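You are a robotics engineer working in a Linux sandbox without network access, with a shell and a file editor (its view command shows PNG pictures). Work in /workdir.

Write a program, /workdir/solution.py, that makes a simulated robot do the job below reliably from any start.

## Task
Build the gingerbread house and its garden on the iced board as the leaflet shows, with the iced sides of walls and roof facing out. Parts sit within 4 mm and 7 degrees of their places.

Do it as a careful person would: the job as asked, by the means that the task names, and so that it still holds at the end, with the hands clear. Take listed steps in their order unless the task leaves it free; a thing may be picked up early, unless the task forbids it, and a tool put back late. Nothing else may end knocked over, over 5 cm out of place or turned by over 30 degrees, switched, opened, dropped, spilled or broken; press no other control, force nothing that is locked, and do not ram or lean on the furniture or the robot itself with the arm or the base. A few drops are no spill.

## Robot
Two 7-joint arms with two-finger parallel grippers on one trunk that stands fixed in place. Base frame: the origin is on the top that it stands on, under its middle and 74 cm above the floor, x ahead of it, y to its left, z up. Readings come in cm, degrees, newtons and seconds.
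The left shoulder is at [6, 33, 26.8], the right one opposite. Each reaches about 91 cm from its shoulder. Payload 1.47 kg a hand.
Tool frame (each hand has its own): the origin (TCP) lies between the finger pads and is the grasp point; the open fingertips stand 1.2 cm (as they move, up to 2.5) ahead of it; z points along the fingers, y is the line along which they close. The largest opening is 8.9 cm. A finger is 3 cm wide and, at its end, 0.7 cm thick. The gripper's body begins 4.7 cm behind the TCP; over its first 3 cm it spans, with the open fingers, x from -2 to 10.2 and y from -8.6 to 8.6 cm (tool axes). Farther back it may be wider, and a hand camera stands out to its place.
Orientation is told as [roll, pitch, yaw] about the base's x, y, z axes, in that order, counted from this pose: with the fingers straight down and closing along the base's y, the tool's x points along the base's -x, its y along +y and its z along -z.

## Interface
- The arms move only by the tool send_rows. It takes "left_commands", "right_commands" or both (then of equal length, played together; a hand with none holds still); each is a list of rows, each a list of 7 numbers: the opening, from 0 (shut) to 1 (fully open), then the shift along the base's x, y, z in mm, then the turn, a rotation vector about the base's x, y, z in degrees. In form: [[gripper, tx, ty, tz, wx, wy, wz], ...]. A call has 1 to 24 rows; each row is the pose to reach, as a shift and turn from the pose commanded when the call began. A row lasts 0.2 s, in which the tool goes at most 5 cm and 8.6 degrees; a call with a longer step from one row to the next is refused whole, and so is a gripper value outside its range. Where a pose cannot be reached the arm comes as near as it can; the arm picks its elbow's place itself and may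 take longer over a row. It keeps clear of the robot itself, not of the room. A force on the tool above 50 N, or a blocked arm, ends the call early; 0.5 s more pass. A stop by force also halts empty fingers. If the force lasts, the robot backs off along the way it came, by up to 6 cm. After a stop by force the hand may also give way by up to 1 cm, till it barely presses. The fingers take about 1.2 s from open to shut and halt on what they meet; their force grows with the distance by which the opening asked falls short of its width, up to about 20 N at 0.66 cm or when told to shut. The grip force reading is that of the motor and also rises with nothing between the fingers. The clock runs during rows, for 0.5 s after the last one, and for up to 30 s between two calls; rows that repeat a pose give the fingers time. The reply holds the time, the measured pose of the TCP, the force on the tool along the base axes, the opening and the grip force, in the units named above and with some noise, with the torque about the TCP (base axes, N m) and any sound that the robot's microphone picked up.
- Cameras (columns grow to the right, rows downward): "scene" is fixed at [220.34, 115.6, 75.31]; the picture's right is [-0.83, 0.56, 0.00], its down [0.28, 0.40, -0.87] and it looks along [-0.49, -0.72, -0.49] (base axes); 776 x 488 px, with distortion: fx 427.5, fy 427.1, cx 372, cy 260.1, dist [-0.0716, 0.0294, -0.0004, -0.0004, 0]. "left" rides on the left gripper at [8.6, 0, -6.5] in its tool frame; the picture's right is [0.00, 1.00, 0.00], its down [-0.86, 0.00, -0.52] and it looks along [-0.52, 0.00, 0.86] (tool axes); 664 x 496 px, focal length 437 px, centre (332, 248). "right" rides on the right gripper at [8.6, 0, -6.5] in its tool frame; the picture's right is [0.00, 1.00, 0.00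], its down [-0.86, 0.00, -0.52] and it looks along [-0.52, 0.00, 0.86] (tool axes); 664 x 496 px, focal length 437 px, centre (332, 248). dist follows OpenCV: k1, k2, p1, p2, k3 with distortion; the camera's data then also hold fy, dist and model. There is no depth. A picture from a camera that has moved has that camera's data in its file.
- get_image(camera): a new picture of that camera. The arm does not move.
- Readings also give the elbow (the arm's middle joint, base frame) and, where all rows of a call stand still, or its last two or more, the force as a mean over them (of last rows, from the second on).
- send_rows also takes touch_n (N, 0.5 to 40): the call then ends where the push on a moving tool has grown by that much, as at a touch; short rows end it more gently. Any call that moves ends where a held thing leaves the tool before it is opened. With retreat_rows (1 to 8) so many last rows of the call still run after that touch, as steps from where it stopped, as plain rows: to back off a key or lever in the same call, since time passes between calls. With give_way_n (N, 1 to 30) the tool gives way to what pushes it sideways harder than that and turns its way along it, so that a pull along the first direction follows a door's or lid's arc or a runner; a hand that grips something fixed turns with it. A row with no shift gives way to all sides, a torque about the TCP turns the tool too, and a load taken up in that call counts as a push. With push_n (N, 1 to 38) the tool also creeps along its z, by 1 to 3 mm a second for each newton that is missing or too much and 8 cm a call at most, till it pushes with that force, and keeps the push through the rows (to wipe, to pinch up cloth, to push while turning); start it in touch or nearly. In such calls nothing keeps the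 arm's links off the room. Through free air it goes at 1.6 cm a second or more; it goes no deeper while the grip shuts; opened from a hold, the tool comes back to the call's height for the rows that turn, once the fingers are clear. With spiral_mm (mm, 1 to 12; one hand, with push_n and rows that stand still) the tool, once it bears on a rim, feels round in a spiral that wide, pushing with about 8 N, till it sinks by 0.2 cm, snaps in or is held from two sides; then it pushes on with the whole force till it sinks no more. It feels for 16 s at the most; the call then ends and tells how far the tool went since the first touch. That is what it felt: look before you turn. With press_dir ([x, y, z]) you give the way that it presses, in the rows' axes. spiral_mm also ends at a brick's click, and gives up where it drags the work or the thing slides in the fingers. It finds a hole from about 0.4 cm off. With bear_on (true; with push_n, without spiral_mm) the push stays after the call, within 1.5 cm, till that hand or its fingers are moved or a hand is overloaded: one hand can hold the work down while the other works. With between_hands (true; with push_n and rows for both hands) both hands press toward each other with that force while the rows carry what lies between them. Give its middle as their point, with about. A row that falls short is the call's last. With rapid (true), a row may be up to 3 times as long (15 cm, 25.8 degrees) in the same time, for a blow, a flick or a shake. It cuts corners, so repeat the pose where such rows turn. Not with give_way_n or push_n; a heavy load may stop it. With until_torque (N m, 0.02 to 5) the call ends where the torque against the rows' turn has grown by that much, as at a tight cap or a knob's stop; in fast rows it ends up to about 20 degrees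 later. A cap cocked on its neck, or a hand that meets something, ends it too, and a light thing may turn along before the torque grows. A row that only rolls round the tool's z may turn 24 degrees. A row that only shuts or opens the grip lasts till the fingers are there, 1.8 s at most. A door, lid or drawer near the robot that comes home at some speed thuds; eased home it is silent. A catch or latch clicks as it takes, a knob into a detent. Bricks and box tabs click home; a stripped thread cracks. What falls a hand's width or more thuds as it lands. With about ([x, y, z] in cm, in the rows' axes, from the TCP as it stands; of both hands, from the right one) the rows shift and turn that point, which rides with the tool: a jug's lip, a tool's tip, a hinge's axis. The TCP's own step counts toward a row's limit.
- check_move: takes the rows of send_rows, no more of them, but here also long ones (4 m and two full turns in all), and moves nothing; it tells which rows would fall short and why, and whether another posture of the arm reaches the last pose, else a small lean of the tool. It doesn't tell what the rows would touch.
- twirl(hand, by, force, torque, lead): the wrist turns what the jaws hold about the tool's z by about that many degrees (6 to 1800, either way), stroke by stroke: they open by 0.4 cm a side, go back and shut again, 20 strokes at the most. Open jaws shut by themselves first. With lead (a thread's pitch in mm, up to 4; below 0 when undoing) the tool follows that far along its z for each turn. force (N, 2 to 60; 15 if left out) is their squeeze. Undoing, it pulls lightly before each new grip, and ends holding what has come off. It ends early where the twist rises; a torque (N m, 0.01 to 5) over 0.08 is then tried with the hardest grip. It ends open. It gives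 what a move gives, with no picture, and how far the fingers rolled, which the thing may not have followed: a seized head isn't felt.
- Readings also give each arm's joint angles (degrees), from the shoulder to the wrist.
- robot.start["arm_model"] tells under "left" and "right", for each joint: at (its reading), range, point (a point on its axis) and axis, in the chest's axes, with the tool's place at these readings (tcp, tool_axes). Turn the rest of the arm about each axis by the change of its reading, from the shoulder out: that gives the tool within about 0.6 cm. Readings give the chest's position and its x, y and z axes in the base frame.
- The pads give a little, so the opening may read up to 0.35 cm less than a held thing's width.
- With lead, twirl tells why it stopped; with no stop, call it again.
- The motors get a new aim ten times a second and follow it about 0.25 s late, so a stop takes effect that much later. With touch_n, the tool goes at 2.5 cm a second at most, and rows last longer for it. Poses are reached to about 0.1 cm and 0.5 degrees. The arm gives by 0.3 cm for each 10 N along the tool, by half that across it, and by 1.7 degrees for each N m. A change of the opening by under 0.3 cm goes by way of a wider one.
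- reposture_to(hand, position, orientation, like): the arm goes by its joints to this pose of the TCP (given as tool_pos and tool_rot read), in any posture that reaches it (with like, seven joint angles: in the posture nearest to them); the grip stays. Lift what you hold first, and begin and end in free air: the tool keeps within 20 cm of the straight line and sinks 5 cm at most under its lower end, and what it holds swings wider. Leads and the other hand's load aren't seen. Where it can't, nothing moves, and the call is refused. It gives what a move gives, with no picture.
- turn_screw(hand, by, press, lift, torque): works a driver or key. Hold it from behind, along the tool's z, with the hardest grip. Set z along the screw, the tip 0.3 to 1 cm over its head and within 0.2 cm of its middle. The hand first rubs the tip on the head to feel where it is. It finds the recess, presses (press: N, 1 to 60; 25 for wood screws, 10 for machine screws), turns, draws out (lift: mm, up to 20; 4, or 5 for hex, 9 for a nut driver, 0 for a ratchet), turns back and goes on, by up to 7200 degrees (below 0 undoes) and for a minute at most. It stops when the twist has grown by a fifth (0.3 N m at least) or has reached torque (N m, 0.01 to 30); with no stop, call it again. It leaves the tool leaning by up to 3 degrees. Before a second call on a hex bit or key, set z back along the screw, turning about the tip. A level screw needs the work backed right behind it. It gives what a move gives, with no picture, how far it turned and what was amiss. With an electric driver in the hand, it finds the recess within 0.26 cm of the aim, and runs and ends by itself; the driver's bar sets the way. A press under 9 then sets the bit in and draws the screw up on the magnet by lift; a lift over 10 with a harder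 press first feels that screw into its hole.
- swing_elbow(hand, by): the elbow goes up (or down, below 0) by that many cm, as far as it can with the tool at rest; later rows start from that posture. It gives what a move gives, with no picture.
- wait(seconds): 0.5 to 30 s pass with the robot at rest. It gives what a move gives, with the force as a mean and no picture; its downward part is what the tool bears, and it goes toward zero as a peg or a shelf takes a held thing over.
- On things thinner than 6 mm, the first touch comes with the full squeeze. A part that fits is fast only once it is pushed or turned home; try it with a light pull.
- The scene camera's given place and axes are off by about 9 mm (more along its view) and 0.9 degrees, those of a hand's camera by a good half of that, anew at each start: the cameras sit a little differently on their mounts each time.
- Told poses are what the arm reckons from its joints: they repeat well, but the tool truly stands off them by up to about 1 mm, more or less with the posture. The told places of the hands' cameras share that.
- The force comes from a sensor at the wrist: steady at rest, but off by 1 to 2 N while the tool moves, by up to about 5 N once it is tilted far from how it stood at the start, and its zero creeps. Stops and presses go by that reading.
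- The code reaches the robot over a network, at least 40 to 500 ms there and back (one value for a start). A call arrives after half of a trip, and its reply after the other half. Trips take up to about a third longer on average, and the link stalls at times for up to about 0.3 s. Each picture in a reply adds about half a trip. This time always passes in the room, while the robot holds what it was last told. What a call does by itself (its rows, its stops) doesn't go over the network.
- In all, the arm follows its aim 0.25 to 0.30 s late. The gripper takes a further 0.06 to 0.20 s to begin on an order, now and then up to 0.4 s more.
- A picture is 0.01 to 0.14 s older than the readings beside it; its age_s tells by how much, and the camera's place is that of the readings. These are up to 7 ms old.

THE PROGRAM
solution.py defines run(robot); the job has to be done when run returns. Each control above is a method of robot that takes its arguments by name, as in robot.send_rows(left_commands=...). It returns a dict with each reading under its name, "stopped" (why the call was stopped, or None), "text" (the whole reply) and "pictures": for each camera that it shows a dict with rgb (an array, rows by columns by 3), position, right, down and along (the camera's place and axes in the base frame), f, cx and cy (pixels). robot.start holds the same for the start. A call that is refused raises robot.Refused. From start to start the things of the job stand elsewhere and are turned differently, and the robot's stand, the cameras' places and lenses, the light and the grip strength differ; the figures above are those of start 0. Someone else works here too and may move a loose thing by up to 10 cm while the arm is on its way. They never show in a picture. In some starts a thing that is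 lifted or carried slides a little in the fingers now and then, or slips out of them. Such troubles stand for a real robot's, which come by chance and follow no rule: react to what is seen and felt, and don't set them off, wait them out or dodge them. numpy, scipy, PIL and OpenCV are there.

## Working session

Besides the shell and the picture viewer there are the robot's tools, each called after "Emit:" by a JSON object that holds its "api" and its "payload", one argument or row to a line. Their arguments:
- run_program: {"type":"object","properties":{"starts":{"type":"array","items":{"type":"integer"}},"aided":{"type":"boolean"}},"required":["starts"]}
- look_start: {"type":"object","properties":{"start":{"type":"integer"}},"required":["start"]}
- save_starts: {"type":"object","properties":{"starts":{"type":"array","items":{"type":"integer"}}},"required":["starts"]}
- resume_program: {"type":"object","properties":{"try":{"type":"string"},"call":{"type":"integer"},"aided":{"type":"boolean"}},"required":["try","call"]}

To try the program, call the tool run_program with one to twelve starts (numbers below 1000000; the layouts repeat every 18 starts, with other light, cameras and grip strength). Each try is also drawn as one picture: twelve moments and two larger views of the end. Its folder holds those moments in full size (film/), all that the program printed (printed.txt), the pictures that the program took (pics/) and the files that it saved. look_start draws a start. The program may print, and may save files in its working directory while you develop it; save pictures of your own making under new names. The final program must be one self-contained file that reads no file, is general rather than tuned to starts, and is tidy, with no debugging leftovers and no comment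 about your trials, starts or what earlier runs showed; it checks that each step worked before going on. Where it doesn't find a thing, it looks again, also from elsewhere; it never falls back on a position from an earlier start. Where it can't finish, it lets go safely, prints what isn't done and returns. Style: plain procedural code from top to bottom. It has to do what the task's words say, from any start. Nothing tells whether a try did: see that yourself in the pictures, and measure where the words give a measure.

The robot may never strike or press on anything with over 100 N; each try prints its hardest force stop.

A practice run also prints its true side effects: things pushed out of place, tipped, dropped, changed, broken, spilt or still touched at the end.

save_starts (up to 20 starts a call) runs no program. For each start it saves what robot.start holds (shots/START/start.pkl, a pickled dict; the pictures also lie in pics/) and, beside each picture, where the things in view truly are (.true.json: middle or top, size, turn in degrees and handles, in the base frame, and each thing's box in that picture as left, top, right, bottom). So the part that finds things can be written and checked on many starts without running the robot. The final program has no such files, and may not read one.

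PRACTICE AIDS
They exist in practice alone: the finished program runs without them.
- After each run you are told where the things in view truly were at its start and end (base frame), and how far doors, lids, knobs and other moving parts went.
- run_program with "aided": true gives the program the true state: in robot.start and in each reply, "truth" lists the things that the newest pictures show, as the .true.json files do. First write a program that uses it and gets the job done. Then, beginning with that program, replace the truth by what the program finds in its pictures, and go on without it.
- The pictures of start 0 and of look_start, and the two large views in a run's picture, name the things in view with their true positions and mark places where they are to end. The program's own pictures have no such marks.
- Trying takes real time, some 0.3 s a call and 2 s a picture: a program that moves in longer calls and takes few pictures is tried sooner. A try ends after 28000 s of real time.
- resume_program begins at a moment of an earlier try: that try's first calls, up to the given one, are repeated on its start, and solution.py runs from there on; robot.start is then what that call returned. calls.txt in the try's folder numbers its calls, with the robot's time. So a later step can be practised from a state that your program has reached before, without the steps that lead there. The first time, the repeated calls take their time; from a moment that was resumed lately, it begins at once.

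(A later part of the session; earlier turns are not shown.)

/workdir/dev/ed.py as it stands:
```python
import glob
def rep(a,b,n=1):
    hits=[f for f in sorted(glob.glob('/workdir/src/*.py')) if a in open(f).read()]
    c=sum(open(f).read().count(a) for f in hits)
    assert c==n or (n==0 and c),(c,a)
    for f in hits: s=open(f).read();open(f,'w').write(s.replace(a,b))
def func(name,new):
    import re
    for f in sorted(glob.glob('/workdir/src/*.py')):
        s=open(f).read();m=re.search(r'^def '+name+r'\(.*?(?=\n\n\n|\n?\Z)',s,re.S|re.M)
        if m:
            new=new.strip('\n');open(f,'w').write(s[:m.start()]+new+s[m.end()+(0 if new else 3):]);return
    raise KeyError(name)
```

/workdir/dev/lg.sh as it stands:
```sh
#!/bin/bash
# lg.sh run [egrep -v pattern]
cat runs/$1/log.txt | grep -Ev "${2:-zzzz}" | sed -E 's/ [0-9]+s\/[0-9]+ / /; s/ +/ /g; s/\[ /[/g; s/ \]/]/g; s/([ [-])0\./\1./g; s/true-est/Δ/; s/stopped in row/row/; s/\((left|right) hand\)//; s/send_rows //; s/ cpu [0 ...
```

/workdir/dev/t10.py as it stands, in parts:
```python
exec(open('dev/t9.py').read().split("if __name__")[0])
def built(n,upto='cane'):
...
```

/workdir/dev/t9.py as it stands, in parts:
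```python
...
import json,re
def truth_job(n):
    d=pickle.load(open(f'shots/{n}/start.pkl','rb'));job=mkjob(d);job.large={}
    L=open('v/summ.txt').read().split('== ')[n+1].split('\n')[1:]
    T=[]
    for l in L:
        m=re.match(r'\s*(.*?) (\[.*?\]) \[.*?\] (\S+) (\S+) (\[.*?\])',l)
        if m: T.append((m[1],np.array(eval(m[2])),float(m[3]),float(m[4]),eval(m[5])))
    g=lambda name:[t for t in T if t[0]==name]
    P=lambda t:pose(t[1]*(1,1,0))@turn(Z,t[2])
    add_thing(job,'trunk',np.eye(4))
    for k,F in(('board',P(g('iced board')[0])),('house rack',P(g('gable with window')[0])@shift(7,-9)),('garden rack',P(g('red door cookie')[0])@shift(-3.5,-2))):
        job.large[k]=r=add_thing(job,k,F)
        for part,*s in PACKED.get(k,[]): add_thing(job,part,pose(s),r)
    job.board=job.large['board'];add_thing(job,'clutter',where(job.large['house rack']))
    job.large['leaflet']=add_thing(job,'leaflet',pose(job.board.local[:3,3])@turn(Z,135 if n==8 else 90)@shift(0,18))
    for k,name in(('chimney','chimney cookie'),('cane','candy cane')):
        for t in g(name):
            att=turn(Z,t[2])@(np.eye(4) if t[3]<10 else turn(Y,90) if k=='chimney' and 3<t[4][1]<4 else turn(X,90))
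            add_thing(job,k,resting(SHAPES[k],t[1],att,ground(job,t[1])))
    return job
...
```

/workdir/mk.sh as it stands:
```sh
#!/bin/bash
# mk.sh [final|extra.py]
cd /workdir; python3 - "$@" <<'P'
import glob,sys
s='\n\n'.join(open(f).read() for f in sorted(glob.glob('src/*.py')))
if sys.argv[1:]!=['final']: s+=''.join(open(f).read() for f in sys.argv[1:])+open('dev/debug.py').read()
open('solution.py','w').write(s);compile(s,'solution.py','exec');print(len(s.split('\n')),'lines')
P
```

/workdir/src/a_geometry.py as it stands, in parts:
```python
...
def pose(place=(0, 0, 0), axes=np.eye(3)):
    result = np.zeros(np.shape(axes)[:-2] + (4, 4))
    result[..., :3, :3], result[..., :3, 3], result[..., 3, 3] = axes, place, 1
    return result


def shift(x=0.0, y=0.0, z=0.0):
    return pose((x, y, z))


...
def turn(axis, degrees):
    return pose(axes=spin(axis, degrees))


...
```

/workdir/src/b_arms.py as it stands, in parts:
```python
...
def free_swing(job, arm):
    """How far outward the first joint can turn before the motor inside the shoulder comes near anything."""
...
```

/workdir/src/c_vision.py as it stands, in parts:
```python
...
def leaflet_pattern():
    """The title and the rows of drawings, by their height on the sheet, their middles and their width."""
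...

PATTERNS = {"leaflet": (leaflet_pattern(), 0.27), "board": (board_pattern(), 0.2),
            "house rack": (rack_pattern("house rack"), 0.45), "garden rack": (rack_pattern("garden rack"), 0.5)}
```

```bash
cd /workdir && python3 - <<'E'
s=open('dev/t9.py').read()
s=s.replace("pose(job.board.local[:3,3])@turn(Z,135 if n==8 else 90)@shift(0,18))","shift(*LEAF[n][:2])@turn(Z,LEAF[n][2]))\n    for a in job.arms: a.swing=free_swing(job,a)")
s=s.replace("def truth_job","LEAF=[(25.6,2.8,88),(28.4,-2,88),(28.4,-1.6,96),(27.2,-4.4,92),(27.2,2.8,92),(27.6,-2,92),(32.4,28.8,92),(27.6,-2.8,92),(30.8,-21.2,132),(27.6,-2.4,88),(28.4,-.8,92),(26.4,.8,88),(25.6,-2.4,84),(26.8,-4.8,84),(29.6,-4.4,92),(26.8,2.4,88),(26.8,0,84),(27.2,-3.6,88)]\ndef truth_job")
open('dev/t9.py','w').write(s)
exec(open('dev/ed.py').read())
rep('(leaflet_pattern(), 0.27)','(leaflet_pattern(), 0.3)')
E
python3 dev/t9.py 0 1 2 3 4 5 6 7 8 > /tmp/a.txt & python3 dev/t9.py 9 10 11 12 13 14 15 16 17 > /tmp/b.txt; wait; cat /tmp/a.txt /tmp/b.txt | sed -E 's/[a-z ]{5}:/ /g; s/([lr])[0-9.]+\/[0-9.]+\//\1/g; s/  +/ /g'
python3 dev/t10.py 0 1 2 3 4 5 6 7 8 > /tmp/a.txt & python3 dev/t10.py 9 10 11 12 13 14 15 16 17 > /tmp/b.txt; wait; cat /tmp/a.txt /tmp/b.txt
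```

```text
0 8 r1.0 r0.8 r0.8 r0.7 l1.8 r1.3 l4.2 NONE l0.7 l0.9 l2.0 l2.5 NONE NONE l1.9 l1.9 l1.9 l3.3
1 9 r1.0 r1.0 r0.9 r0.8 l1.6 r2.0 l4.4 l1.3 l0.6 l0.6 r2.0 l1.9 NONE NONE l1.8 l2.1 l2.1 l1.7
2 9 r1.0 r0.8 r1.2 r1.2 l2.0 r1.0 r5.0 l1.2 r0.8 l0.6 r2.0 l1.8 NONE NONE l2.2 l2.1 l1.8 l1.8
3 8 r0.8 r0.8 r0.7 r0.9 l1.7 r1.1 l5.1 NONE r0.9 l0.6 r2.0 l2.0 NONE NONE l2.0 l2.2 l2.1 l1.8
4 9 r1.7 r0.8 r0.9 r1.0 l1.9 r1.0 r5.2 l1.0 r0.8 l0.7 r2.0 l1.9 NONE NONE l2.2 l2.1 l1.9 l1.9
5 9 r1.0 r0.9 r1.0 r0.9 l1.7 r1.6 l4.9 l0.9 r0.8 l0.7 l1.9 l2.0 NONE NONE l1.8 l2.1 l2.1 l1.7
6 8 l0.8 r1.2 NONE NONE l1.5 l1.1 l4.1 NONE l0.6 l0.9 l1.9 l3.4 NONE l4.2 l2.1 l2.1 l2.1 l2.1
7 8 r0.9 r0.9 r0.8 r1.8 l1.8 r1.1 l5.1 l0.6 l0.8 NONE r2.0 l2.0 NONE NONE l1.8 l2.2 l2.1 l1.8
8 9 r0.9 r1.5 r0.8 r0.8 r2.4 r1.1 r4.5 r1.1 r0.7 r0.7 r2.0 r2.0 NONE NONE r1.8 l2.1 r1.9 l5.0
9 8 r1.9 r1.5 r0.9 r1.1 l1.8 r1.8 l5.1 l1.8 l0.7 l0.7 l2.0 l1.9 NONE NONE l1.8 l2.2 l2.1 l1.8
10 8 r1.1 r1.0 r1.0 r1.5 l2.3 r1.1 l4.9 l5.5 l0.8 l0.8 l2.1 l1.9 NONE NONE l1.8 l1.9 l1.8 l2.2
11 9 r1.0 r1.2 r0.8 r0.7 l2.1 r2.1 r4.6 l1.1 l0.9 l0.9 l1.9 l2.0 NONE l2.9 l1.8 l2.1 l2.0 l2.0
12 10 r1.9 r3.7 r1.5 r1.6 l1.7 r1.3 l5.3 l1.4 r0.9 l0.7 l2.1 l1.9 NONE NONE l2.0 l2.2 l2.1 l1.7
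13 9 r1.6 r1.8 r1.7 r1.3 l2.2 r2.2 l5.0 l0.9 l0.7 l1.0 r1.9 l2.3 NONE l2.1 l1.9 l2.1 l2.1 l2.1
14 10 r0.8 r0.9 r1.0 r1.3 r2.5 r1.1 r5.3 l4.1 r0.8 r0.9 r2.0 r2.0 NONE NONE r2.2 r1.8 l2.5 l2.2
15 9 r0.8 r0.7 r0.9 r1.0 l2.4 l1.8 l4.3 l1.8 l2.1 l0.7 l1.9 l3.4 NONE NONE l1.8 l2.2 l1.8 l2.2
16 8 r0.7 r1.2 r1.0 r0.6 l2.1 r2.2 r5.1 r1.5 r1.0 l1.1 l2.0 r2.1 NONE NONE l1.8 l2.1 l2.1 l2.2
17 9 r1.3 r1.6 r1.0 r1.3 l2.2 r1.9 r5.0 NONE r1.0 l1.6 l2.0 r2.1 NONE NONE l1.9 l2.1 l2.2 l2.4
0 l w1 c1.0 t5.7>g 10s l w1 c0.0 t1.2>b 0s | l w1 c0.6 t3.5>g 11s l w1 c0.0 t2.1>b 0s |
1 l w1 c0.2 t1.8>g 8s l w1 c0.0 t0.7>b 0s | l w1 c0.2 t1.9>g 8s l w1 c0.0 t1.0>b 0s |
2 l w8 c1.5 t4.0>g_ 29s l w1 c0.2 t3.5>g 8s l w1 c0.0 t0.8>b 0s | l w1 c0.2 t3.5>g 8s l w1 c0.0 t1.0>b 0s |
3 l w1 c0.2 t1.4>g 8s l w1 c0.0 t0.7>b 0s | l w1 c0.6 t1.6>g 9s l w1 c0.5 t2.0>b 0s |
4 l w1 c1.0 t3.4>g 9s l w1 c0.0 t1.0>b 0s | l w1 c0.6 t2.8>g 11s l w1 c0.5 t2.0>b 0s |
5 l w1 c0.5 t6.5>g_ 51s l w1 c0.2 t3.3>g 9s l w1 c0.0 t0.7>b 0s | l w1 c0.2 t1.5>g 8s l w1 c0.0 t1.1>b 0s |
6 l w1 c0.6 t1.6>g 8s l w1 c0.5 t1.5>b 0s | l w1 c1.0 t4.2>b 0s |
7 l w1 c0.2 t1.6>g 7s l w1 c0.0 t0.7>b 0s | NONE 80s
8 l w8 c2.5 t8.4>g_ 84s l w1 c1.0 t3.8>g 11s l w1 c0.5 t4.2>b 0s | l w1 c0.0 t7.1>g_ 80s l w1 c0.6 t3.5>g 11s l w1 c0.5 t2.5>b 0s |
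9 l w1 c0.2 t1.5>g 8s l w1 c0.0 t0.7>b 0s | l w3 c1.0 t5.7>g 10s l w1 c0.0 t1.1>b 0s |
10 l w1 c0.7 t2.4>g 7s l w1 c0.0 t0.7>b 0s | l w1 c0.2 t3.7>g 9s l w1 c0.0 t1.1>b 0s |
11 l w1 c1.5 t4.4>g_ 37s l w1 c0.6 t5.1>g 12s l w1 c0.5 t2.3>b 0s | l w1 c0.6 t2.9>b 0s |
12 l w1 c0.2 t1.4>g 8s l w1 c0.0 t0.7>b 0s | l w1 c0.6 t1.7>g 7s l w1 c0.5 t2.0>b 0s |
13 l w8 c2.0 t4.9>g_ 30s l w1 c0.6 t4.9>g 10s l w1 c0.0 t1.6>b 0s | l w1 c0.6 t2.1>b 0s |
14 l w1 c0.2 t2.8>g 8s r w1 c0.0 t1.6>b 0s | l w1 c0.2 t2.8>g 9s l w1 c0.0 t1.0>b 0s |
15 l w1 c0.6 t1.8>g 9s l w1 c0.0 t1.5>b 0s | l w1 c0.0 t6.1>g_ 50s l w1 c1.0 t6.2>b 0s |
16 l w1 c0.6 t1.6>g 8s l w1 c0.0 t1.4>b 0s | l w1 c1.5 t2.9>g 7s l w1 c0.0 t0.8>b 0s |
17 l w1 c0.6 t2.0>g 9s l w1 c0.0 t1.5>b 0s | l w1 c0.7 t3.5>g 8s l w1 c0.0 t0.9>b 0s |
```

```bash
cd /workdir && cat > dev/e21.py <<'E'

_ls = leaflet_steps
def leaflet_steps():
    return [s for s in _ls() if 'tree' in s.kind or 'gumdrop' in s.kind]
E
./mk.sh && python3 dev/lint.py && python3 dev/smoke.py 023_start7 | tail -3; ./mk.sh dev/e21.py
```

```text
1970 lines
unused []
long []
The house and its garden are built.
[628 0s/75 p170] END
1974 lines
```

Emit:
{"api": "run_program", "payload": {
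  "starts": [8,14,15,2],
  "aided": true
}}

```text
start 8: the program ran to its end; ended at 1436 s after 889 calls; force stops 0; side effects: none; picture: runs/026_start8/film.png
truly, at the start (base frame, cm): iced board middle [40.3, -5.8, 0.9], turned 135.0 degrees; gable with doorway middle [65.6, -34.5, 6.2], turned 124.0 degrees; gable with window middle [59.4, -38.7, 6.2], turned 124.0 degrees; red door cookie middle [18.0, 17.3, 3.2], turned 135.0 degrees; chimney cookie middle [4.6, 10.1, 2.1], turned -136.0 degrees; side wall cookie middle [72.2, -30.0, 3.8], turned 124.0 degrees; roof cookie middle [57.7, -22.9, 4.4], turned 124.0 degrees; tree cookie with a foot middle [26.9, 7.8, 3.6], turned 135.0 degrees; tree cookie with a tip middle [22.6, 3.5, 3.8], turned 135.0 degrees; candy cane middle [36.3, 19.6, 0.5], turned -147.0 degrees; side wall cookie middle [64.3, -18.4, 3.8], turned 124.0 degrees; roof cookie middle [51.5, -27.2, 4.4], turned 124.0 degrees; tree cookie with a foot middle [22.3, 12.4, 3.6], turned 135.0 degrees; tree cookie with a tip middle [18.0, 8.1, 3.8], turned 135.0 degrees; candy cane middle [26.7, 31.2, 0.5], turned -126.0 degrees; gumdrop middle [28.6, 18.7, 3.3], turned 135.0 degrees
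truly, at the end (base frame, cm): iced board middle [40.3, -5.8, 0.9], turned 135.0 degrees; gable with doorway middle [65.6, -34.5, 6.2], turned 124.0 degrees; gable with window middle [59.4, -38.7, 6.2], turned 124.0 degrees; red door cookie middle [18.0, 17.3, 3.2], turned 135.0 degrees; chimney cookie middle [4.6, 10.1, 2.1], turned -136.0 degrees; side wall cookie middle [72.2, -30.0, 3.8], turned 124.0 degrees; roof cookie middle [57.7, -22.9, 4.4], turned 124.0 degrees; tree cookie with a foot middle [50.2, -9.4, 3.6], turned -45.0 degrees; tree cookie with a tip middle [50.2, -9.4, 5.0], turned -135.0 degrees; candy cane middle [36.3, 19.6, 0.5], turned -147.0 degrees; side wall cookie middle [64.3, -18.4, 3.8], turned 124.0 degrees; roof cookie middle [51.5, -27.2, 4.4], turned 124.0 degrees; tree cookie with a foot middle [36.7, 4.1, 3.6], turned 135.0 degrees; tree cookie with a tip middle [36.7, 4.1, 5.0], turned 45.0 degrees; candy cane middle [26.7, 31.2, 0.5], turned -126.0 degrees; gumdrop middle [49.5, -4.1, 2.1], turned 75.0 degrees
The house and its garden are built.
[889 1436s/1708 p191] END

start 14: the program ran to its end; ended at 1200 s after 726 calls; force stops 0; side effects: none; picture: runs/026_start14/film.png
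truly, at the start (base frame, cm): iced board middle [48.8, -14.1, 0.9], turned 91.0 degrees; gable with doorway middle [42.9, -54.4, 6.2], turned 99.0 degrees; gable with window middle [35.4, -55.5, 6.2], turned 99.0 degrees; red door cookie middle [45.0, 19.5, 3.2], turned 90.0 degrees; chimney cookie middle [40.8, 32.5, 1.3], turned 171.0 degrees; side wall cookie middle [50.8, -53.2, 3.8], turned 99.0 degrees; roof cookie middle [40.8, -40.5, 4.4], turned 99.0 degrees; tree cookie with a foot middle [44.5, 6.5, 3.6], turned 90.0 degrees; tree cookie with a tip middle [38.5, 6.5, 3.8], turned 90.0 degrees; candy cane middle [34.2, 3.8, 0.5], turned -19.0 degrees; side wall cookie middle [48.7, -39.4, 3.8], turned 99.0 degrees; roof cookie middle [33.4, -41.7, 4.4], turned 99.0 degrees; tree cookie with a foot middle [44.5, 13.0, 3.6], turned 90.0 degrees; tree cookie with a tip middle [38.5, 13.0, 3.8], turned 90.0 degrees; candy cane middle [59.8, 7.2, 0.5], turned 174.0 degrees; gumdrop middle [53.5, 13.0, 3.3], turned 90.0 degrees
truly, at the end (base frame, cm): iced board middle [48.8, -14.1, 0.9], turned 91.0 degrees; gable with doorway middle [42.9, -54.4, 6.2], turned 99.0 degrees; gable with window middle [35.4, -55.5, 6.2], turned 99.0 degrees; red door cookie middle [45.0, 19.5, 3.2], turned 90.0 degrees; chimney cookie middle [40.8, 32.5, 1.3], turned 171.0 degrees; side wall cookie middle [50.8, -53.2, 3.8], turned 99.0 degrees; roof cookie middle [40.8, -40.5, 4.4], turned 99.0 degrees; tree cookie with a foot middle [53.5, -23.5, 3.6], turned 91.0 degrees; tree cookie with a tip middle [46.8, -4.0, 5.0], turned 115.0 degrees; candy cane middle [34.2, 3.8, 0.5], turned -19.0 degrees; side wall cookie middle [48.7, -39.4, 3.8], turned 99.0 degrees;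 roof cookie middle [33.4, -41.7, 4.4], turned 99.0 degrees; tree cookie with a foot middle [53.1, -4.5, 3.6], turned 91.0 degrees; tree cookie with a tip middle [38.5, 13.0, 3.8], turned 90.0 degrees; candy cane middle [59.8, 7.2, 0.5], turned 174.0 degrees; gumdrop middle [56.7, -19.4, 2.1], turned 30.0 degrees
FAILED left tree tip
FAILED right tree tip
Not done: left tree tip, right tree tip
[726 1200s/1468 p199] END

start 15: the program ran to its end; ended at 532 s after 332 calls; force stops 0; side effects: none; picture: runs/026_start15/film.png
truly, at the start (base frame, cm): iced board middle [48.3, 6.4, 0.9], turned 83.0 degrees; gable with doorway middle [45.0, -32.3, 6.2], turned 98.0 degrees; gable with window middle [37.6, -33.4, 6.2], turned 98.0 degrees; red door cookie middle [45.0, 39.5, 3.2], turned 90.0 degrees; chimney cookie middle [55.1, 52.1, 2.1], turned 79.0 degrees; side wall cookie middle [52.9, -31.1, 3.8], turned 98.0 degrees; roof cookie middle [42.9, -18.4, 4.4], turned 98.0 degrees; tree cookie with a foot middle [44.5, 26.5, 3.6], turned 90.0 degrees; tree cookie with a tip middle [38.5, 26.5, 3.8], turned 90.0 degrees; candy cane middle [62.6, 35.3, 0.5], turned 11.0 degrees; side wall cookie middle [50.9, -17.2, 3.8], turned 98.0 degrees; roof cookie middle [35.5, -19.5, 4.4], turned 98.0 degrees; tree cookie with a foot middle [44.5, 33.0, 3.6], turned 90.0 degrees; tree cookie with a tip middle [38.5, 33.0, 3.8], turned 90.0 degrees; candy cane middle [21.5, 36.9, 0.5], turned -79.0 degrees; gumdrop middle [53.5, 33.0, 3.3], turned 90.0 degrees
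truly, at the end (base frame, cm): iced board middle [48.3, 6.4, 0.9], turned 83.0 degrees; gable with doorway middle [45.0, -32.3, 6.2], turned 98.0 degrees; gable with window middle [37.6, -33.4, 6.2], turned 98.0 degrees; red door cookie middle [45.0, 39.5, 3.2], turned 90.0 degrees; chimney cookie middle [55.1, 52.1, 2.1], turned 79.0 degrees; side wall cookie middle [52.9, -31.1, 3.8], turned 98.0 degrees; roof cookie middle [42.9, -18.4, 4.4], turned 98.0 degrees; tree cookie with a foot middle [51.6, -3.5, 3.6], turned 84.0 degrees; tree cookie with a tip middle [51.6, -3.5, 5.0], turned 174.0 degrees; candy cane middle [62.6, 35.3, 0.5], turned 11.0 degrees; side wall cookie middle [50.9, -17.2, 3.8], turned 98.0 degrees; roof cookie middle [35.5, -19.5, 4.4], turned 98.0 degrees; tree cookie with a foot middle [56.7, 14.7, 2.1], turned 63.0 degrees; tree cookie with a tip middle [38.5, 33.0, 3.8], turned 90.0 degrees; candy cane middle [21.5, 36.9, 0.5], turned -79.0 degrees; gumdrop middle [55.3, 0.1, 2.1], turned 83.0 degrees
FAILED right tree foot
FAILED right tree tip
Not done: right tree foot, right tree tip
[332 531s/744 p93] END

start 2: the program ran to its end; ended at 1539 s after 922 calls; force stops 0; side effects: none; picture: runs/026_start2/film.png
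truly, at the start (base frame, cm): iced board middle [45.0, -7.2, 0.9], turned 92.0 degrees; gable with doorway middle [42.2, -44.2, 6.2], turned 89.0 degrees; gable with window middle [34.8, -44.0, 6.2], turned 89.0 degrees; red door cookie middle [45.8, 30.2, 3.2], turned 85.0 degrees; chimney cookie middle [26.2, 36.4, 2.1], turned -10.0 degrees; side wall cookie middle [50.2, -44.4, 3.8], turned 89.0 degrees; roof cookie middle [42.6, -30.2, 4.4], turned 89.0 degrees; tree cookie with a foot middle [44.2, 17.3, 3.6], turned 85.0 degrees; tree cookie with a tip middle [38.2, 17.8, 3.8], turned 85.0 degrees; candy cane middle [58.6, 13.8, 0.5], turned 156.0 degrees; side wall cookie middle [50.6, -30.4, 3.8], turned 89.0 degrees; roof cookie middle [35.1, -30.1, 4.4], turned 89.0 degrees; tree cookie with a foot middle [44.7, 23.7, 3.6], turned 85.0 degrees; tree cookie with a tip middle [38.8, 24.3, 3.8], turned 85.0 degrees; candy cane middle [27.7, 31.0, 0.5], turned -112.0 degrees; gumdrop middle [53.7, 22.9, 3.3], turned 85.0 degrees
truly, at the end (base frame, cm): iced board middle [45.0, -7.2, 0.9], turned 92.0 degrees; gable with doorway middle [42.2, -44.2, 6.2], turned 89.0 degrees; gable with window middle [34.8, -44.0, 6.2], turned 89.0 degrees; red door cookie middle [45.8, 30.2, 3.2], turned 85.0 degrees; chimney cookie middle [26.2, 36.4, 2.1], turned -10.0 degrees; side wall cookie middle [50.2, -44.4, 3.8], turned 89.0 degrees; roof cookie middle [42.6, -30.2, 4.4], turned 89.0 degrees; tree cookie with a foot middle [49.9, -16.5, 3.6], turned -88.0 degrees; tree cookie with a tip middle [49.9, -16.5, 5.0], turned 2.0 degrees; candy cane middle [58.6, 13.8, 0.5], turned 156.0 degrees; side wall cookie middle [50.6, -30.4, 3.8], turned 89.0 degrees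; roof cookie middle [35.1, -30.1, 4.4], turned 89.0 degrees; tree cookie with a foot middle [49.2, 2.5, 3.6], turned 92.0 degrees; tree cookie with a tip middle [49.3, 2.5, 5.0], turned 2.0 degrees; candy cane middle [27.7, 31.0, 0.5], turned -112.0 degrees; gumdrop middle [53.1, -12.3, 2.1], turned 92.0 degrees
The house and its garden are built.
[922 1539s/1795 p203] END
```

```bash
cd /workdir; for s in 14; do echo "=== $s"; dev/lg.sh 026_start$s "fit fit_deck|settle|line_up|inspect" | awk '/=====/{f=1} f{print} /FILL left tree tip/{exit}' | head -90; done; echo == 15;  dev/lg.sh 026_start15 "fit fit_deck|settle|line_up|inspect" | awk '/=====/{f=1} f{print} /FILL right tree foot/{exit}' | head -50
```

```text
=== 14
[54 p22] next_move ===== left tree foot left tree foot right w 3.64 .00 .00 .79 gap 5.04 5.04 hover 2.20
[58 p23] agree still_there tree foot [23] 80/86
[67 p23] grip False calls 6 4.93 4.90 .00
[69 p23] take False .00 Δ [.08 -.11 -.03] y90 t0
[78 p27] agree find_again tree foot [26 27] 128/136
[78 p27] find_again tree foot True Δ [.03 -.09 .08] y90 t0
[78 p27] next_move ===== left tree foot left tree foot right w 3.64 .00 .00 .55 gap 5.04 5.04 hover 2.20
[82 p28] agree still_there tree foot [28] 79/86
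[91 p28] grip False calls 6 4.93 4.90 .10
[93 p28] take False .10 Δ [-. -.08 .] y90 t0
[102 p32] agree find_again tree foot [31 32] 126/137
[102 p32] find_again tree foot True Δ [.04 -.06 -.01] y90 t0
[102 p32] next_move ===== left tree foot left tree foot right w 3.64 .00 2.00 2.79 gap 5.04 5.04 hover 2.20
[106 p33] agree still_there tree foot [33] 81/86
[115 p33] grip False calls 6 4.84 4.90 .10
[117 p33] take False .10 Δ [.1 -.07 .01] y90 t0
[126 p37] agree find_again tree foot [36 37] 127/135
[126 p37] find_again tree foot True Δ [.05 -.07 -.02] y90 t0
[126 p37] next_move ===== left tree foot left tree foot right w 3.64 .00 2.00 2.54 gap 5.04 5.04 hover 2.20
[130 p38] agree still_there tree foot [38] 78/86
[139 p38] grip False calls 6 4.93 4.90 .10
[141 p38] take False .00 Δ [-. -.09 -.01] y90 t0
[150 p42] agree find_again tree foot [41 42] 128/137
[150 p42] find_again tree foot True Δ [.05 -.05 .05] y90 t0
[150 p42] next_move ===== left tree foot left tree foot right w 3.64 .00 4.00 4.79 gap 5.04 5.04 hover 2.20
[154 p43] agree still_there tree foot [43] 79/85
[163 p43] grip False calls 6 4.93 4.90 .00
[165 p43] take False .10 Δ [.08 -.11 .01] y90 t0
[174 p47] agree find_again tree foot [46 47] 128/135
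[174 p47] find_again tree foot True Δ [.06 -.06 -.] y90 t0
[174 p47] next_move ===== left tree foot left tree foot right w 3.64 .00 4.00 4.54 gap 5.04 5.04 hover 2.20
[178 p48] agree still_there tree foot [48] 79/86
[187 p48] grip False calls 6 4.93 4.90 .10
[189 p48] take False .00 Δ [. -.16 -.01] y90 t0
[198 p52] agree find_again tree foot [51 52] 123/134
[198 p52] find_again tree foot True Δ [.06 -.13 -.] y90 t0
[198 p52] next_move ===== left tree foot left tree foot right w 3.64 .00 6.00 6.79 gap 5.04 5.04 hover 2.20
[202 p53] agree still_there tree foot [53] 80/86
[211 p53] grip False calls 6 4.88 4.90 .10
[213 p53] take False .00 Δ [.11 -.07 -.01] y90 t0
[222 p57] agree find_again tree foot [56 57] 126/136
[222 p57] find_again tree foot True Δ [.06 -.04 -.06] y90 t0
[222 p57] next_move ===== left tree foot left tree foot right w 3.64 .00 6.00 6.54 gap 5.04 5.04 hover 2.20
[226 p58] agree still_there tree foot [58] 80/86
[235 p58] grip False calls 6 4.93 4.90 .00
[237 p58] take False .00 Δ [-. -.08 .] y90 t0
[246 p62] agree find_again tree foot [61 62] 125/134
[246 p62] find_again tree foot True Δ [.06 -.05 .04] y90 t0
[246 p62] next_move ===== left tree foot left tree foot right w .60 6.00 6.00 6.99 gap 2.00 2.00 hover 2.20
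[250 p63] agree still_there tree foot [63] 162/165
[272 p63] grip True calls 19 .59 .59 2.10
[273 p63] take True 2.40 Δ [.02 -.17 .06] y90 t1
[277 p65] hold [65 64] 40/41 32/44 [.07 .01 .61] Δ [-. -.08 .01] y91 t1
[286 p65] stop right [53.55 -23.41 5.59] [-.6 .1 .1] .59 2.00 row 17 
[286 p65] push_home True [.05 -.02 .]
[288 p67] hold [66 67] 29/34 16/23 [-.01 . .3] Δ [-.05 -.09 .04] y91 t1
[294 p69] put True Δ [.04 -.1 .03] y91 t0
[294 p69] fit seen_at tree foot [68 69] 218/236 [.02 -.03 -.06 -.44 .09 .19] Δ [.01 -.07 .08] y91 t0
[294 p69] sits_right True Δ [.04 -.1 .03] y91 t0
[294 p69] FILL left tree foot True
[294 p69] next_move ===== right tree foot right tree foot right w 3.64 .00 .00 .89 gap 5.04 5.04 hover 2.20
[297 p70] agree still_there tree foot [70] 78/85
[306 p70] grip False calls 6 4.93 4.90 .00
[308 p70] take False .00 Δ [.1 -.07 .03] y90 t0
[317 p74] agree find_again tree foot [73 74] 146/153
[317 p74] find_again tree foot True Δ [.03 -.05 -.05] y90 t0
[317 p74] next_move ===== right tree foot right tree foot left w 3.64 .00 .00 .68 gap 5.04 5.04 hover 2.20
[320 p75] agree still_there tree foot [75] 80/84
[326 p75] grip True calls 3 3.76 3.46 7.60
[327 p75] take True 7.90 Δ [.06 .01 -.04] y90 t0
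[331 p77] hold [77 76] 89/103 16/20 [-.04 .01 -1.21] Δ [-.02 .02 .] y91 t0
[339 p77] stop left [53.03 -4.47 5.82] [.6 .1 .1] 3.76 8.00 row 16 
[339 p77] push_home True [.01 .01 .09]
[341 p79] hold [78 79] 77/87 5/5 [.03 -.02 .21] Δ [-.01 -.05 -.06] y91 t1
[347 p81] put True Δ [.04 -.05 .] y91 t0
[347 p81] fit seen_at tree foot [80 81] 120/135 [.01 .01 -.03 -.14 .24 .33] Δ [.03 -.06 .03] y91 t0
[347 p81] sits_right True Δ [.04 -.05 .] y91 t0
[347 p81] FILL right tree foot True
[347 p81] next_move ===== left tree tip left tree tip right w 3.64 .00 1.06 2.05 gap 5.04 5.04 hover 5.75
[351 p82] agree still_there tree tip [82] 49/51
[360 p82] grip False calls 6 4.93 4.90 .00
[362 p82] take False .00 Δ [.09 -.17 .05] y90 t0
[371 p86] agree find_again tree tip [85 86] 79/81
[371 p86] find_again tree tip True Δ [.03 -.17 .16] y90 t0
[371 p86] next_move ===== left tree tip left tree tip right w 3.64 .00 1.06 1.80 gap 5.04 5.04 hover 5.75
[376 p87] agree still_there tree tip [87] 51/51
[385 p87] grip False calls 6 4.95 4.90 .00
[387 p87] take False .00 Δ [. -.15 .05] y90 t0
[396 p91] agree find_again tree tip [90 91] 78/83
[396 p91] find_again tree tip True Δ [.01 -.15 .06] y90 t0
== 15
[62 p22] next_move ===== left tree foot left tree foot left w 3.64 .00 .00 .65 gap 5.04 5.04 hover 2.20
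[65 p23] agree still_there tree foot [23] 78/82
[71 p23] grip True calls 3 3.74 3.46 5.60
[72 p23] take True 5.90 Δ [.02 .06 -.] y90 t1
[76 p25] hold [25 24] 46/95 19/22 [-.03 -.02 -.07] Δ [.12 .06 .06] y84 t0
[81 p25] stop left [51.54 -3.6 6.78] [.0 -.1 .0] 3.74 6.50 row 6 
[81 p25] push_home False [-.04 -.02 1.11]
[84 p27] hold [26 27] 38/95 17/21 [.04 -.04 .06] Δ [.06 .06 -.01] y84 t1
[89 p27] stop left [51.55 -3.57 5.78] [-.2 -.2 .0] 3.74 6.20 row 16 
[89 p27] push_home True [-.02 -.04 .13]
[91 p29] hold [28 29] 50/78 5/5 [.04 .01 .56] Δ [.05 .09 -.04] y83 t1
[97 p31] put True Δ [.08 .05 .04] y83 t0
[97 p31] fit seen_at tree foot [30 31] 121/134 [. .04 -.05 -.28 .13 1.75] Δ [.08 .01 .09] y83 t0
[97 p31] sits_right True Δ [.08 .05 .04] y83 t0
[97 p31] FILL left tree foot True
[97 p31] next_move ===== right tree foot right tree foot left w 3.64 .00 .00 .63 gap 5.04 5.04 hover 2.20
[100 p32] agree still_there tree foot [32] 78/82
[106 p32] grip True calls 3 3.74 3.46 6.00
[107 p32] take True 5.70 Δ [.02 .01 .04] y90 t0
[108 p32] stop reposture_to left [53.8 15.43 10.81] [.0 .0 .0] 3.47 .00 stopped : the held thing left the tool 
[110 p32] holding False 3.47 .00
[112 p32] holding False 3.47 .00
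[112 p32] put False Δ [2.91 -.74 1.8] y63 t90
[116 p34] pin_down tree foot True [56.62 14.68 2.09] [. 1. .] Δ [.08 .02 .01] y63 t90
[116 p34] find_again tree foot True Δ [.08 .02 .01] y63 t90
[116 p34] next_move ===== right tree foot NONE
[120 p36] pin_down tree foot True [56.65 14.68 2.09] [. 1. .] Δ [.05 .02 .01] y63 t90
[120 p36] find_again tree foot True Δ [.05 .02 .01] y63 t90
[120 p36] next_move ===== right tree foot NONE
[120 p36] FILL right tree foot False
```

```bash
cd /workdir && for s in 14 8 2 15; do echo "=== $s"; dev/lg.sh 026_start$s "fit |settle|line_up|inspect|agree|find_again|take False|grip False|row [0-9]|put True|sits_right True" | awk '/=====/{f=1; p=$0; next} f{if(p!="")print p; p=""; print}' | sed -E 's/^\[[0-9]+ /[/; s/next_move //; s/ gap .*//' | awk -v s=$s '(s==14||s==15)&&!g{if(/FILL right tree foot/)g=1;next}{print}' | head -150 > /tmp/l$s.txt; wc -l /tmp/l$s.txt; done; cat /tmp/l14.txt; grep -v "hold \[" /tmp/l15.txt
```

```text
=== 14
61 /tmp/l14.txt
=== 8
83 /tmp/l8.txt
=== 2
112 /tmp/l2.txt
=== 15
53 /tmp/l15.txt
[p96] ===== left tree tip left tree tip right w 3.64 .00 3.06 3.80
[p97] grip True calls 3 3.76 3.46 9.50
[p97] take True 9.50 Δ [.02 -.17 -.03] y90 t0
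[p97] stop reposture_to right [47.92 -5.62 12.38] [1.0 -2.1 -.6] 3.37 .10 stopped : the held thing left the tool 
[p97] posture off right 75.60
[p97] travel FAILED right [32.8 13.1 .4 118.8 -.3 48.1 -4.4] [14.88 8.23 -3.57 121.47 .66 50.24 -80.]
[p97] holding False 3.43 .00
[p97] put False Δ [-.74 1.06 4.7] y115 t0
[p99] pin_down tree tip False [45.7 -4.91 3.12] [-. -. 1.] Δ [1.1 .91 1.88] y115 t0
[p109] pin_down tree tip False [46. -7.9 3.13] [-. . 1.] Δ [.8 3.9 1.87] y115 t0
[p115] find tree tip LOST
[p115] ===== left tree tip NONE
[p115] look_at NO VIEW left [40. 30. -46.88]
[p115] look_at NO VIEW right [40. 30. -46.88]
[p115] pin_down tree tip False [40. 30. -46.88] [. . 1.] Δ [-1.5 -17. 50.67] y90 t0
[p125] pin_down tree tip False [45.16 -8.08 3.13] [-. . 1.] Δ [1.64 4.08 1.87] y115 t0
[p131] find tree tip LOST
[p131] ===== left tree tip NONE
[p131] FILL left tree tip False
[p131] look_at NO VIEW left [40. 30. -46.88]
[p131] look_at NO VIEW right [40. 30. -46.88]
[p131] pin_down tree tip False [40. 30. -46.88] [. . 1.] Δ [-1.5 -17. 50.67] y90 t0
[p141] pin_down tree tip False [47.56 -4.96 4.15] [-1. -. -.] Δ [-.76 .96 .85] y115 t0
[p147] find tree tip LOST
[p147] ===== right tree tip NONE
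[p147] look_at NO VIEW left [40. 30. -46.88]
[p147] look_at NO VIEW right [40. 30. -46.88]
[p147] pin_down tree tip False [40. 30. -46.88] [. . 1.] Δ [-1.5 -17. 50.67] y90 t0
[p157] pin_down tree tip False [45.71 -7.54 3.13] [. -. 1.] Δ [1.09 3.54 1.87] y115 t0
[p163] find tree tip LOST
[p163] ===== right tree tip NONE
[p163] FILL right tree tip False
[p163] ===== gumdrop 1 gumdrop 1 right w 1.80 .00 1.20 2.20
[p165] grip True calls 3 1.76 1.62 5.60
[p165] take True 5.70 Δ [.06 -.07 .02] y90 t0
[p167] hold [167 166] 12/16 13/13 [.01 -.08 -.13] Δ [-.02 -.08 .02] y31 t0
[p167] push_home True [-. -. .07]
[p169] hold [168 169] 1/12 0/0 [.04 .01 -.01] Δ [-.05 -.14 .03] y31 t0
[p171] FILL gumdrop 1 True
[p171] ===== gumdrop 2 gumdrop 2 right w 1.80 .00 1.20 2.16
[p173] grip True calls 3 1.80 1.62 5.50
[p173] take True 5.60 Δ [.09 -.11 .] y90 t0
[p175] hold [175 174] 19/23 12/13 [-.04 -.02 -.23] Δ [-.01 -.09 .02] y-89 t1
[p175] push_home True [.01 .03 .03]
[p177] hold [176 177] 9/11 0/0 [.03 .01 -.] Δ [-.05 -.12 .07] y-89 t1
[p179] FILL gumdrop 2 True
[p179] ===== gumdrop 3 gumdrop 3 left w 1.80 .00 1.20 2.53
[p181] grip True calls 11 1.67 1.54 6.00
[p181] take True 6.10 Δ [3.31 -38.45 -7.12] y30 t0
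[p183] hold [183 182] 20/20 12/13 [.02 -.07 -.15] Δ [.14 -7.4 -5.18] y30 t0
[p183] push_home True [.01 .05 .02]
[p185] hold [184 185] 9/10 0/0 [.03 .01 -.03] Δ [.16 -7.35 .05] y30 t0
[p187] FILL gumdrop 3 True
[p187] ===== gumdrop 4 gumdrop 4 left w 1.80 .00 1.20 2.14
[p189] grip True calls 3 1.80 1.62 6.00
[p189] take True 6.20 Δ [3.29 -44.41 -7.11] y30 t0
[p191] hold [191 190] 16/19 13/13 [-. -.03 .05] Δ [.23 -11. -5.26] y30 t0
[p191] push_home True [.01 . .05]
[p193] hold [192 193] 6/12 0/0 [-.01 -. -.05] Δ [.26 -10.91 .03] y30 t0
[p195] FILL gumdrop 4 True
[p199] END
[p36] ===== left tree tip left tree tip left w 3.64 .00 1.06 2.58
[p37] grip True calls 3 3.82 3.46 7.30
[p37] take True 7.50 Δ [-.1 .09 .01] y90 t0
[p37] stop reposture_to left [50.4 7.92 14.68] [-1.7 -4.0 .0] 3.47 .00 stopped : the held thing left the tool ['heard: thud']
[p37] posture off left 38.90
[p37] travel FAILED left [32. 12.8 -2.9 115. 1.4 52.4 -96.9] [37.61 25.94 1.33 96.4 -.61 57.38 -58.]
[p37] holding False 3.47 .10
[p37] put False Δ [-.31 1.5 4.7] y134 t0
[p39] pin_down tree tip True [50.38 10.12 4.93] [. . 1.] Δ [-.08 -.02 .07] y134 t0
[p39] ===== left tree tip left tree tip left w 3.64 .00 .00 .87
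[p41] grip True calls 3 3.78 3.46 6.90
[p41] take True 6.50 Δ [.04 .13 .06] y134 t0
[p43] push_home True [.08 .01 .]
[p47] FILL left tree tip True
[p51] ===== right tree tip NONE
[p51] FILL right tree tip False
[p51] ===== gumdrop 1 gumdrop 1 left w 1.80 .00 1.20 1.88
[p53] grip True calls 3 1.79 1.62 3.50
[p53] take True 3.50 Δ [.13 .1 -.15] y90 t1
[p55] push_home False [.04 -.03 1.13]
[p57] push_home True [-.01 -.09 .05]
[p61] FILL gumdrop 1 True
[p61] ===== gumdrop 2 gumdrop 2 left w 1.80 .00 1.20 1.77
[p63] grip True calls 3 1.79 1.62 2.90
[p63] take True 2.90 Δ [1.91 -26.91 -7.19] y83 t0
[p65] push_home True [-.01 -.04 .05]
[p69] FILL gumdrop 2 True
[p69] ===== gumdrop 3 gumdrop 3 left w 1.80 .00 1.20 1.83
[p71] grip True calls 3 1.79 1.62 2.60
[p71] take True 3.00 Δ [1.86 -38.98 -7.16] y83 t0
[p73] push_home False [.06 -.04 .94]
[p75] push_home False [.01 . 1.06]
[p77] push_home True [-.04 -.01 .06]
[p81] FILL gumdrop 3 True
[p81] ===== gumdrop 4 gumdrop 4 left w 1.80 .00 1.20 1.89
[p83] grip True calls 5 1.68 1.58 2.70
[p83] take True 2.60 Δ [1.87 -45.02 -7.15] y83 t0
[p85] push_home True [.04 .01 -.03]
[p89] FILL gumdrop 4 True
[p93] END
```

```bash
cd /workdir && grep -Ev "hold \[|take True" /tmp/l8.txt | sed -E 's/===== (.*) \1/= \1/'; echo; grep -Ev "hold \[|take True" /tmp/l2.txt | sed -E 's/===== (.*) \1/= \1/'
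```

```text
[p37] = left tree foot right w 3.64 .00 2.00 3.06
[p38] grip True calls 3 3.80 3.46 9.90
[p40] push_home True [-.02 -.03 .04]
[p44] FILL left tree foot True
[p44] = right tree foot right w 3.64 .00 .00 .73
[p45] grip True calls 3 3.76 3.46 8.70
[p47] push_home False [.01 .05 1.01]
[p49] push_home False [-.07 -.03 1.03]
[p51] push_home True [-.04 .01 -.01]
[p55] FILL right tree foot True
[p75] = left tree tip right w 3.64 .00 5.06 6.02
[p76] travel FAILED left [-23.6 -32.5 -9.8 119.7 -5.4 92.3 57.8] [54.07 -50.67 20.09 129.97 -13.29 87.13 68.]
[p76] travel FAILED left [-23.6 -32.5 -9.8 119.7 -5.4 92.3 57.8] [56.03 -65.13 -9.51 140.24 6.51 77.45 -30.]
[p95] = left tree tip left w .60 6.00 7.46 8.61
[p96] grip True calls 17 .60 .59 2.70
[p98] push_home True [.05 -.08 -.02]
[p102] FILL left tree tip True
[p142] = right tree tip right w .60 6.00 7.46 8.28
[p143] grip True calls 5 .60 .59 2.70
[p145] push_home True [.03 -.03 -.07]
[p149] FILL right tree tip True
[p149] = gumdrop 1 right w 1.80 .00 1.20 1.88
[p151] grip True calls 3 1.80 1.62 4.50
[p153] push_home True [.01 .03 .04]
[p157] FILL gumdrop 1 True
[p157] = gumdrop 2 left w 1.80 .00 1.20 2.17
[p159] grip True calls 3 1.80 1.62 4.90
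[p161] push_home True [.03 -.02 .02]
[p165] travel FAILED right [22.1 -25.5 3.1 161.9 55.3 24.4 97.8] [41.78 -56.12 -40.35 116.28 -34.57 108.7 94.]
[p165] travel FAILED right [22.1 -25.5 3.1 161.9 55.3 24.4 97.8] [41.78 -56.13 -40.35 116.28 -34.58 108.7 -86.]
[p165] FILL gumdrop 2 True
[p165] = gumdrop 3 right w 1.80 .00 1.20 1.91
[p167] grip True calls 3 1.80 1.62 7.40
[p169] push_home False [-.01 .03 .97]
[p171] push_home False [-. .03 1.06]
[p173] push_home True [.03 -.01 .04]
[p177] FILL gumdrop 3 True
[p177] = gumdrop 4 left w 1.80 .00 1.20 4.88
[p179] grip True calls 5 1.72 1.58 4.80
[p179] holding False 1.56 .00
[p179] holding False 1.56 .00
[p179] put False Δ [29.4 -31.42 1.2] y75 t0
[p181] pin_down orange gumdrop True [19.97 27.22 3.26] [. . 1.] Δ [29.53 -31.32 -1.16] y75 t0
[p181] = gumdrop 4 left w 1.80 .00 1.20 4.92
[p183] grip True calls 3 1.76 1.62 3.50
[p183] REFUSED reposture_to it found no way there; nothing moved
[p183] REFUSED reposture_to it found no way there; nothing moved
[p183] REFUSED reposture_to it found no way there; nothing moved
[p183] REFUSED reposture_to it found no way there; nothing moved
[p183] REFUSED reposture_to it found no way there; nothing moved
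[p185] push_home True [.04 .02 .07]
[p189] FILL gumdrop 4 True
[p190] posture off right 26.38
[p191] END

[p47] = left tree foot right w 3.64 .00 4.00 5.03
[p48] grip True calls 3 3.71 3.46 7.90
[p50] push_home False [.02 . 1.06]
[p52] push_home False [.03 -.07 1.01]
[p54] push_home True [.01 .04 .04]
[p58] FILL left tree foot True
[p93] = right tree foot left w .60 6.00 6.00 6.73
[p94] grip True calls 23 .61 .58 1.20
[p96] push_home True [-.01 -.05 .06]
[p100] FILL right tree foot True
[p135] = left tree tip right w 3.64 .00 7.06 8.11
[p135] travel FAILED left [26.7 -19.2 -.3 143. 6.9 54.8 -77.6] [-32.66 -31.82 -3.83 119.61 -2.02 92.15 54.]
[p135] travel FAILED left [26.7 -19.2 -.3 143. 6.9 54.8 -77.6] [-37.48 -31.72 -.59 119.62 -.3 92.1 142.]
[p135] REFUSED reposture_to it found no way there; nothing moved
[p140] = left tree tip right w .60 6.00 7.46 8.25
[p141] grip True calls 5 .61 .59 2.80
[p143] push_home True [.08 . -.03]
[p147] FILL left tree tip True
[p152] = right tree tip right w 3.64 .00 1.06 2.48
[p152] travel FAILED left [22. -23. -5.7 146. 4.5 56.3 -85.8] [-32.66 -31.82 -3.83 119.61 -2.02 92.15 54.]
[p152] travel FAILED left [22. -23. -5.7 146. 4.5 56.3 -85.8] [-37.48 -31.72 -.59 119.62 -.3 92.1 142.]
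[p152] travel FAILED left [22. -23. -5.7 146. 4.5 56.3 -85.8] [-18.51 -32.93 -13.21 119.48 -7.14 92.73 -120.]
[p152] travel FAILED left [22. -23. -5.7 146. 4.5 56.3 -85.8] [-23.14 -32.43 -10.18 119.54 -5.44 92.46 -32.]
[p152] travel FAILED left [22. -23. -5.7 146. 4.5 56.3 -85.8] [-24.96 -15.42 -11.68 109.55 -3.09 85.57 54.]
[p152] travel FAILED left [22. -23. -5.7 146. 4.5 56.3 -85.8] [-34.57 -15.08 -3.62 109.57 -.94 85.48 142.]
[p152] travel FAILED left [22. -23. -5.7 146. 4.5 56.3 -85.8] [-24.95 -15.41 -11.7 109.54 -3.09 85.57 -126.]
[p152] travel FAILED left [22. -23. -5.7 146. 4.5 56.3 -85.8] [-24.94 -15.42 -11.7 109.55 -3.1 85.57 -36.]
[p152] travel FAILED left [22. -23. -5.7 146. 4.5 56.3 -85.8] [-12.38 -33.57 2.58 113.91 1.45 99.63 80.]
[p152] travel FAILED left [22. -23. -5.7 146. 4.5 56.3 -85.8] [1.26 -33.76 -5.66 113.88 -3.18 99.74 -94.]
[p152] REFUSED reposture_to it found no way there; nothing moved
[p152] REFUSED reposture_to it found no way there; nothing moved
[p152] REFUSED reposture_to it found no way there; nothing moved
[p152] travel FAILED right [33.1 40.4 20.1 73.5 -9.3 68.5 -95.7] [52.35 45.9 12.12 71.12 -9.5 64.16 -110.]
[p152] = right tree tip left w 3.64 .00 3.06 3.89
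[p152] REFUSED reposture_to it found no way there; nothing moved
[p157] = right tree tip right w 3.64 .00 3.06 4.47
[p157] travel FAILED left [21.6 -23.3 -5.1 145.9 4.5 56.7 -85.4] [-32.66 -31.82 -3.83 119.61 -2.02 92.15 54.]
[p157] travel FAILED left [21.6 -23.3 -5.1 145.9 4.5 56.7 -85.4] [-37.48 -31.72 -.59 119.62 -.3 92.1 142.]
[p157] travel FAILED left [21.6 -23.3 -5.1 145.9 4.5 56.7 -85.4] [-18.51 -32.93 -13.21 119.48 -7.14 92.73 -120.]
[p157] travel FAILED left [21.6 -23.3 -5.1 145.9 4.5 56.7 -85.4] [-23.14 -32.43 -10.18 119.54 -5.44 92.46 -32.]
[p157] travel FAILED left [21.6 -23.3 -5.1 145.9 4.5 56.7 -85.4] [-24.96 -15.42 -11.68 109.55 -3.09 85.57 54.]
[p157] travel FAILED left [21.6 -23.3 -5.1 145.9 4.5 56.7 -85.4] [-34.57 -15.08 -3.62 109.57 -.94 85.48 142.]
[p157] travel FAILED left [21.6 -23.3 -5.1 145.9 4.5 56.7 -85.4] [-24.95 -15.41 -11.7 109.54 -3.09 85.57 -126.]
[p157] travel FAILED left [21.6 -23.3 -5.1 145.9 4.5 56.7 -85.4] [-24.94 -15.42 -11.7 109.55 -3.1 85.57 -36.]
[p157] travel FAILED left [21.6 -23.3 -5.1 145.9 4.5 56.7 -85.4] [-12.38 -33.57 2.58 113.91 1.45 99.63 80.]
[p157] travel FAILED left [21.6 -23.3 -5.1 145.9 4.5 56.7 -85.4] [1.26 -33.76 -5.66 113.88 -3.18 99.74 -94.]
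[p157] REFUSED reposture_to it found no way there; nothing moved
[p157] REFUSED reposture_to it found no way there; nothing moved
[p157] REFUSED reposture_to it found no way there; nothing moved
[p157] travel FAILED right [31.5 41.5 22.2 72.2 -8. 69.7 -97.1] [52.12 45.72 12.38 71.18 -9.55 64.28 -110.]
[p162] = right tree tip right w 3.64 .00 5.06 6.47
[p162] travel FAILED left [22.9 -23.2 -6.5 145.8 4.2 56.7 -85.2] [-32.66 -31.82 -3.83 119.61 -2.02 92.15 54.]
[p162] travel FAILED left [22.9 -23.2 -6.5 145.8 4.2 56.7 -85.2] [-37.48 -31.72 -.59 119.62 -.3 92.1 142.]
[p162] travel FAILED left [22.9 -23.2 -6.5 145.8 4.2 56.7 -85.2] [-18.51 -32.93 -13.21 119.48 -7.14 92.73 -120.]
[p162] travel FAILED left [22.9 -23.2 -6.5 145.8 4.2 56.7 -85.2] [-23.14 -32.43 -10.18 119.54 -5.44 92.46 -32.]
[p162] travel FAILED left [22.9 -23.2 -6.5 145.8 4.2 56.7 -85.2] [-24.96 -15.42 -11.68 109.55 -3.09 85.57 54.]
[p162] travel FAILED left [22.9 -23.2 -6.5 145.8 4.2 56.7 -85.2] [-34.57 -15.08 -3.62 109.57 -.94 85.48 142.]
[p162] travel FAILED left [22.9 -23.2 -6.5 145.8 4.2 56.7 -85.2] [-24.95 -15.41 -11.7 109.54 -3.09 85.57 -126.]
[p162] travel FAILED left [22.9 -23.2 -6.5 145.8 4.2 56.7 -85.2] [-24.94 -15.42 -11.7 109.55 -3.1 85.57 -36.]
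[p162] travel FAILED left [22.9 -23.2 -6.5 145.8 4.2 56.7 -85.2] [-12.38 -33.57 2.58 113.91 1.45 99.63 80.]
[p162] travel FAILED left [22.9 -23.2 -6.5 145.8 4.2 56.7 -85.2] [1.26 -33.76 -5.66 113.88 -3.18 99.74 -94.]
[p162] REFUSED reposture_to it found no way there; nothing moved
[p162] REFUSED reposture_to it found no way there; nothing moved
[p162] REFUSED reposture_to it found no way there; nothing moved
[p162] travel FAILED right [31.3 41. 22.3 73. -8.3 69. -96.8] [51.94 45.72 12.59 71.19 -9.63 64.26 -110.]
[p162] = right tree tip left w 3.64 .00 7.06 7.83
[p163] grip True calls 3 3.71 3.46 8.60
[p165] push_home True [-.04 -.01 .]
[p169] FILL right tree tip True
[p169] = gumdrop 1 left w 1.80 .00 1.20 2.15
[p171] grip True calls 3 1.80 1.62 4.30
[p173] push_home True [.06 .04 .06]
[p177] FILL gumdrop 1 True
[p177] = gumdrop 2 left w 1.80 .00 1.20 1.90
[p179] grip True calls 3 1.80 1.62 7.30
[p181] push_home True [-.03 -.02 .06]
[p185] FILL gumdrop 2 True
[p185] = gumdrop 3 left w 1.80 .00 1.20 1.76
[p187] grip True calls 3 1.80 1.62 6.70
[p189] push_home True [. -.04 -.01]
[p193] FILL gumdrop 3 True
[p193] = gumdrop 4 left w 1.80 .00 1.20 1.74
[p195] grip True calls 3 1.80 1.62 7.10
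[p197] push_home True [-.06 .03 .04]
[p201] FILL gumdrop 4 True
[p203] END
```

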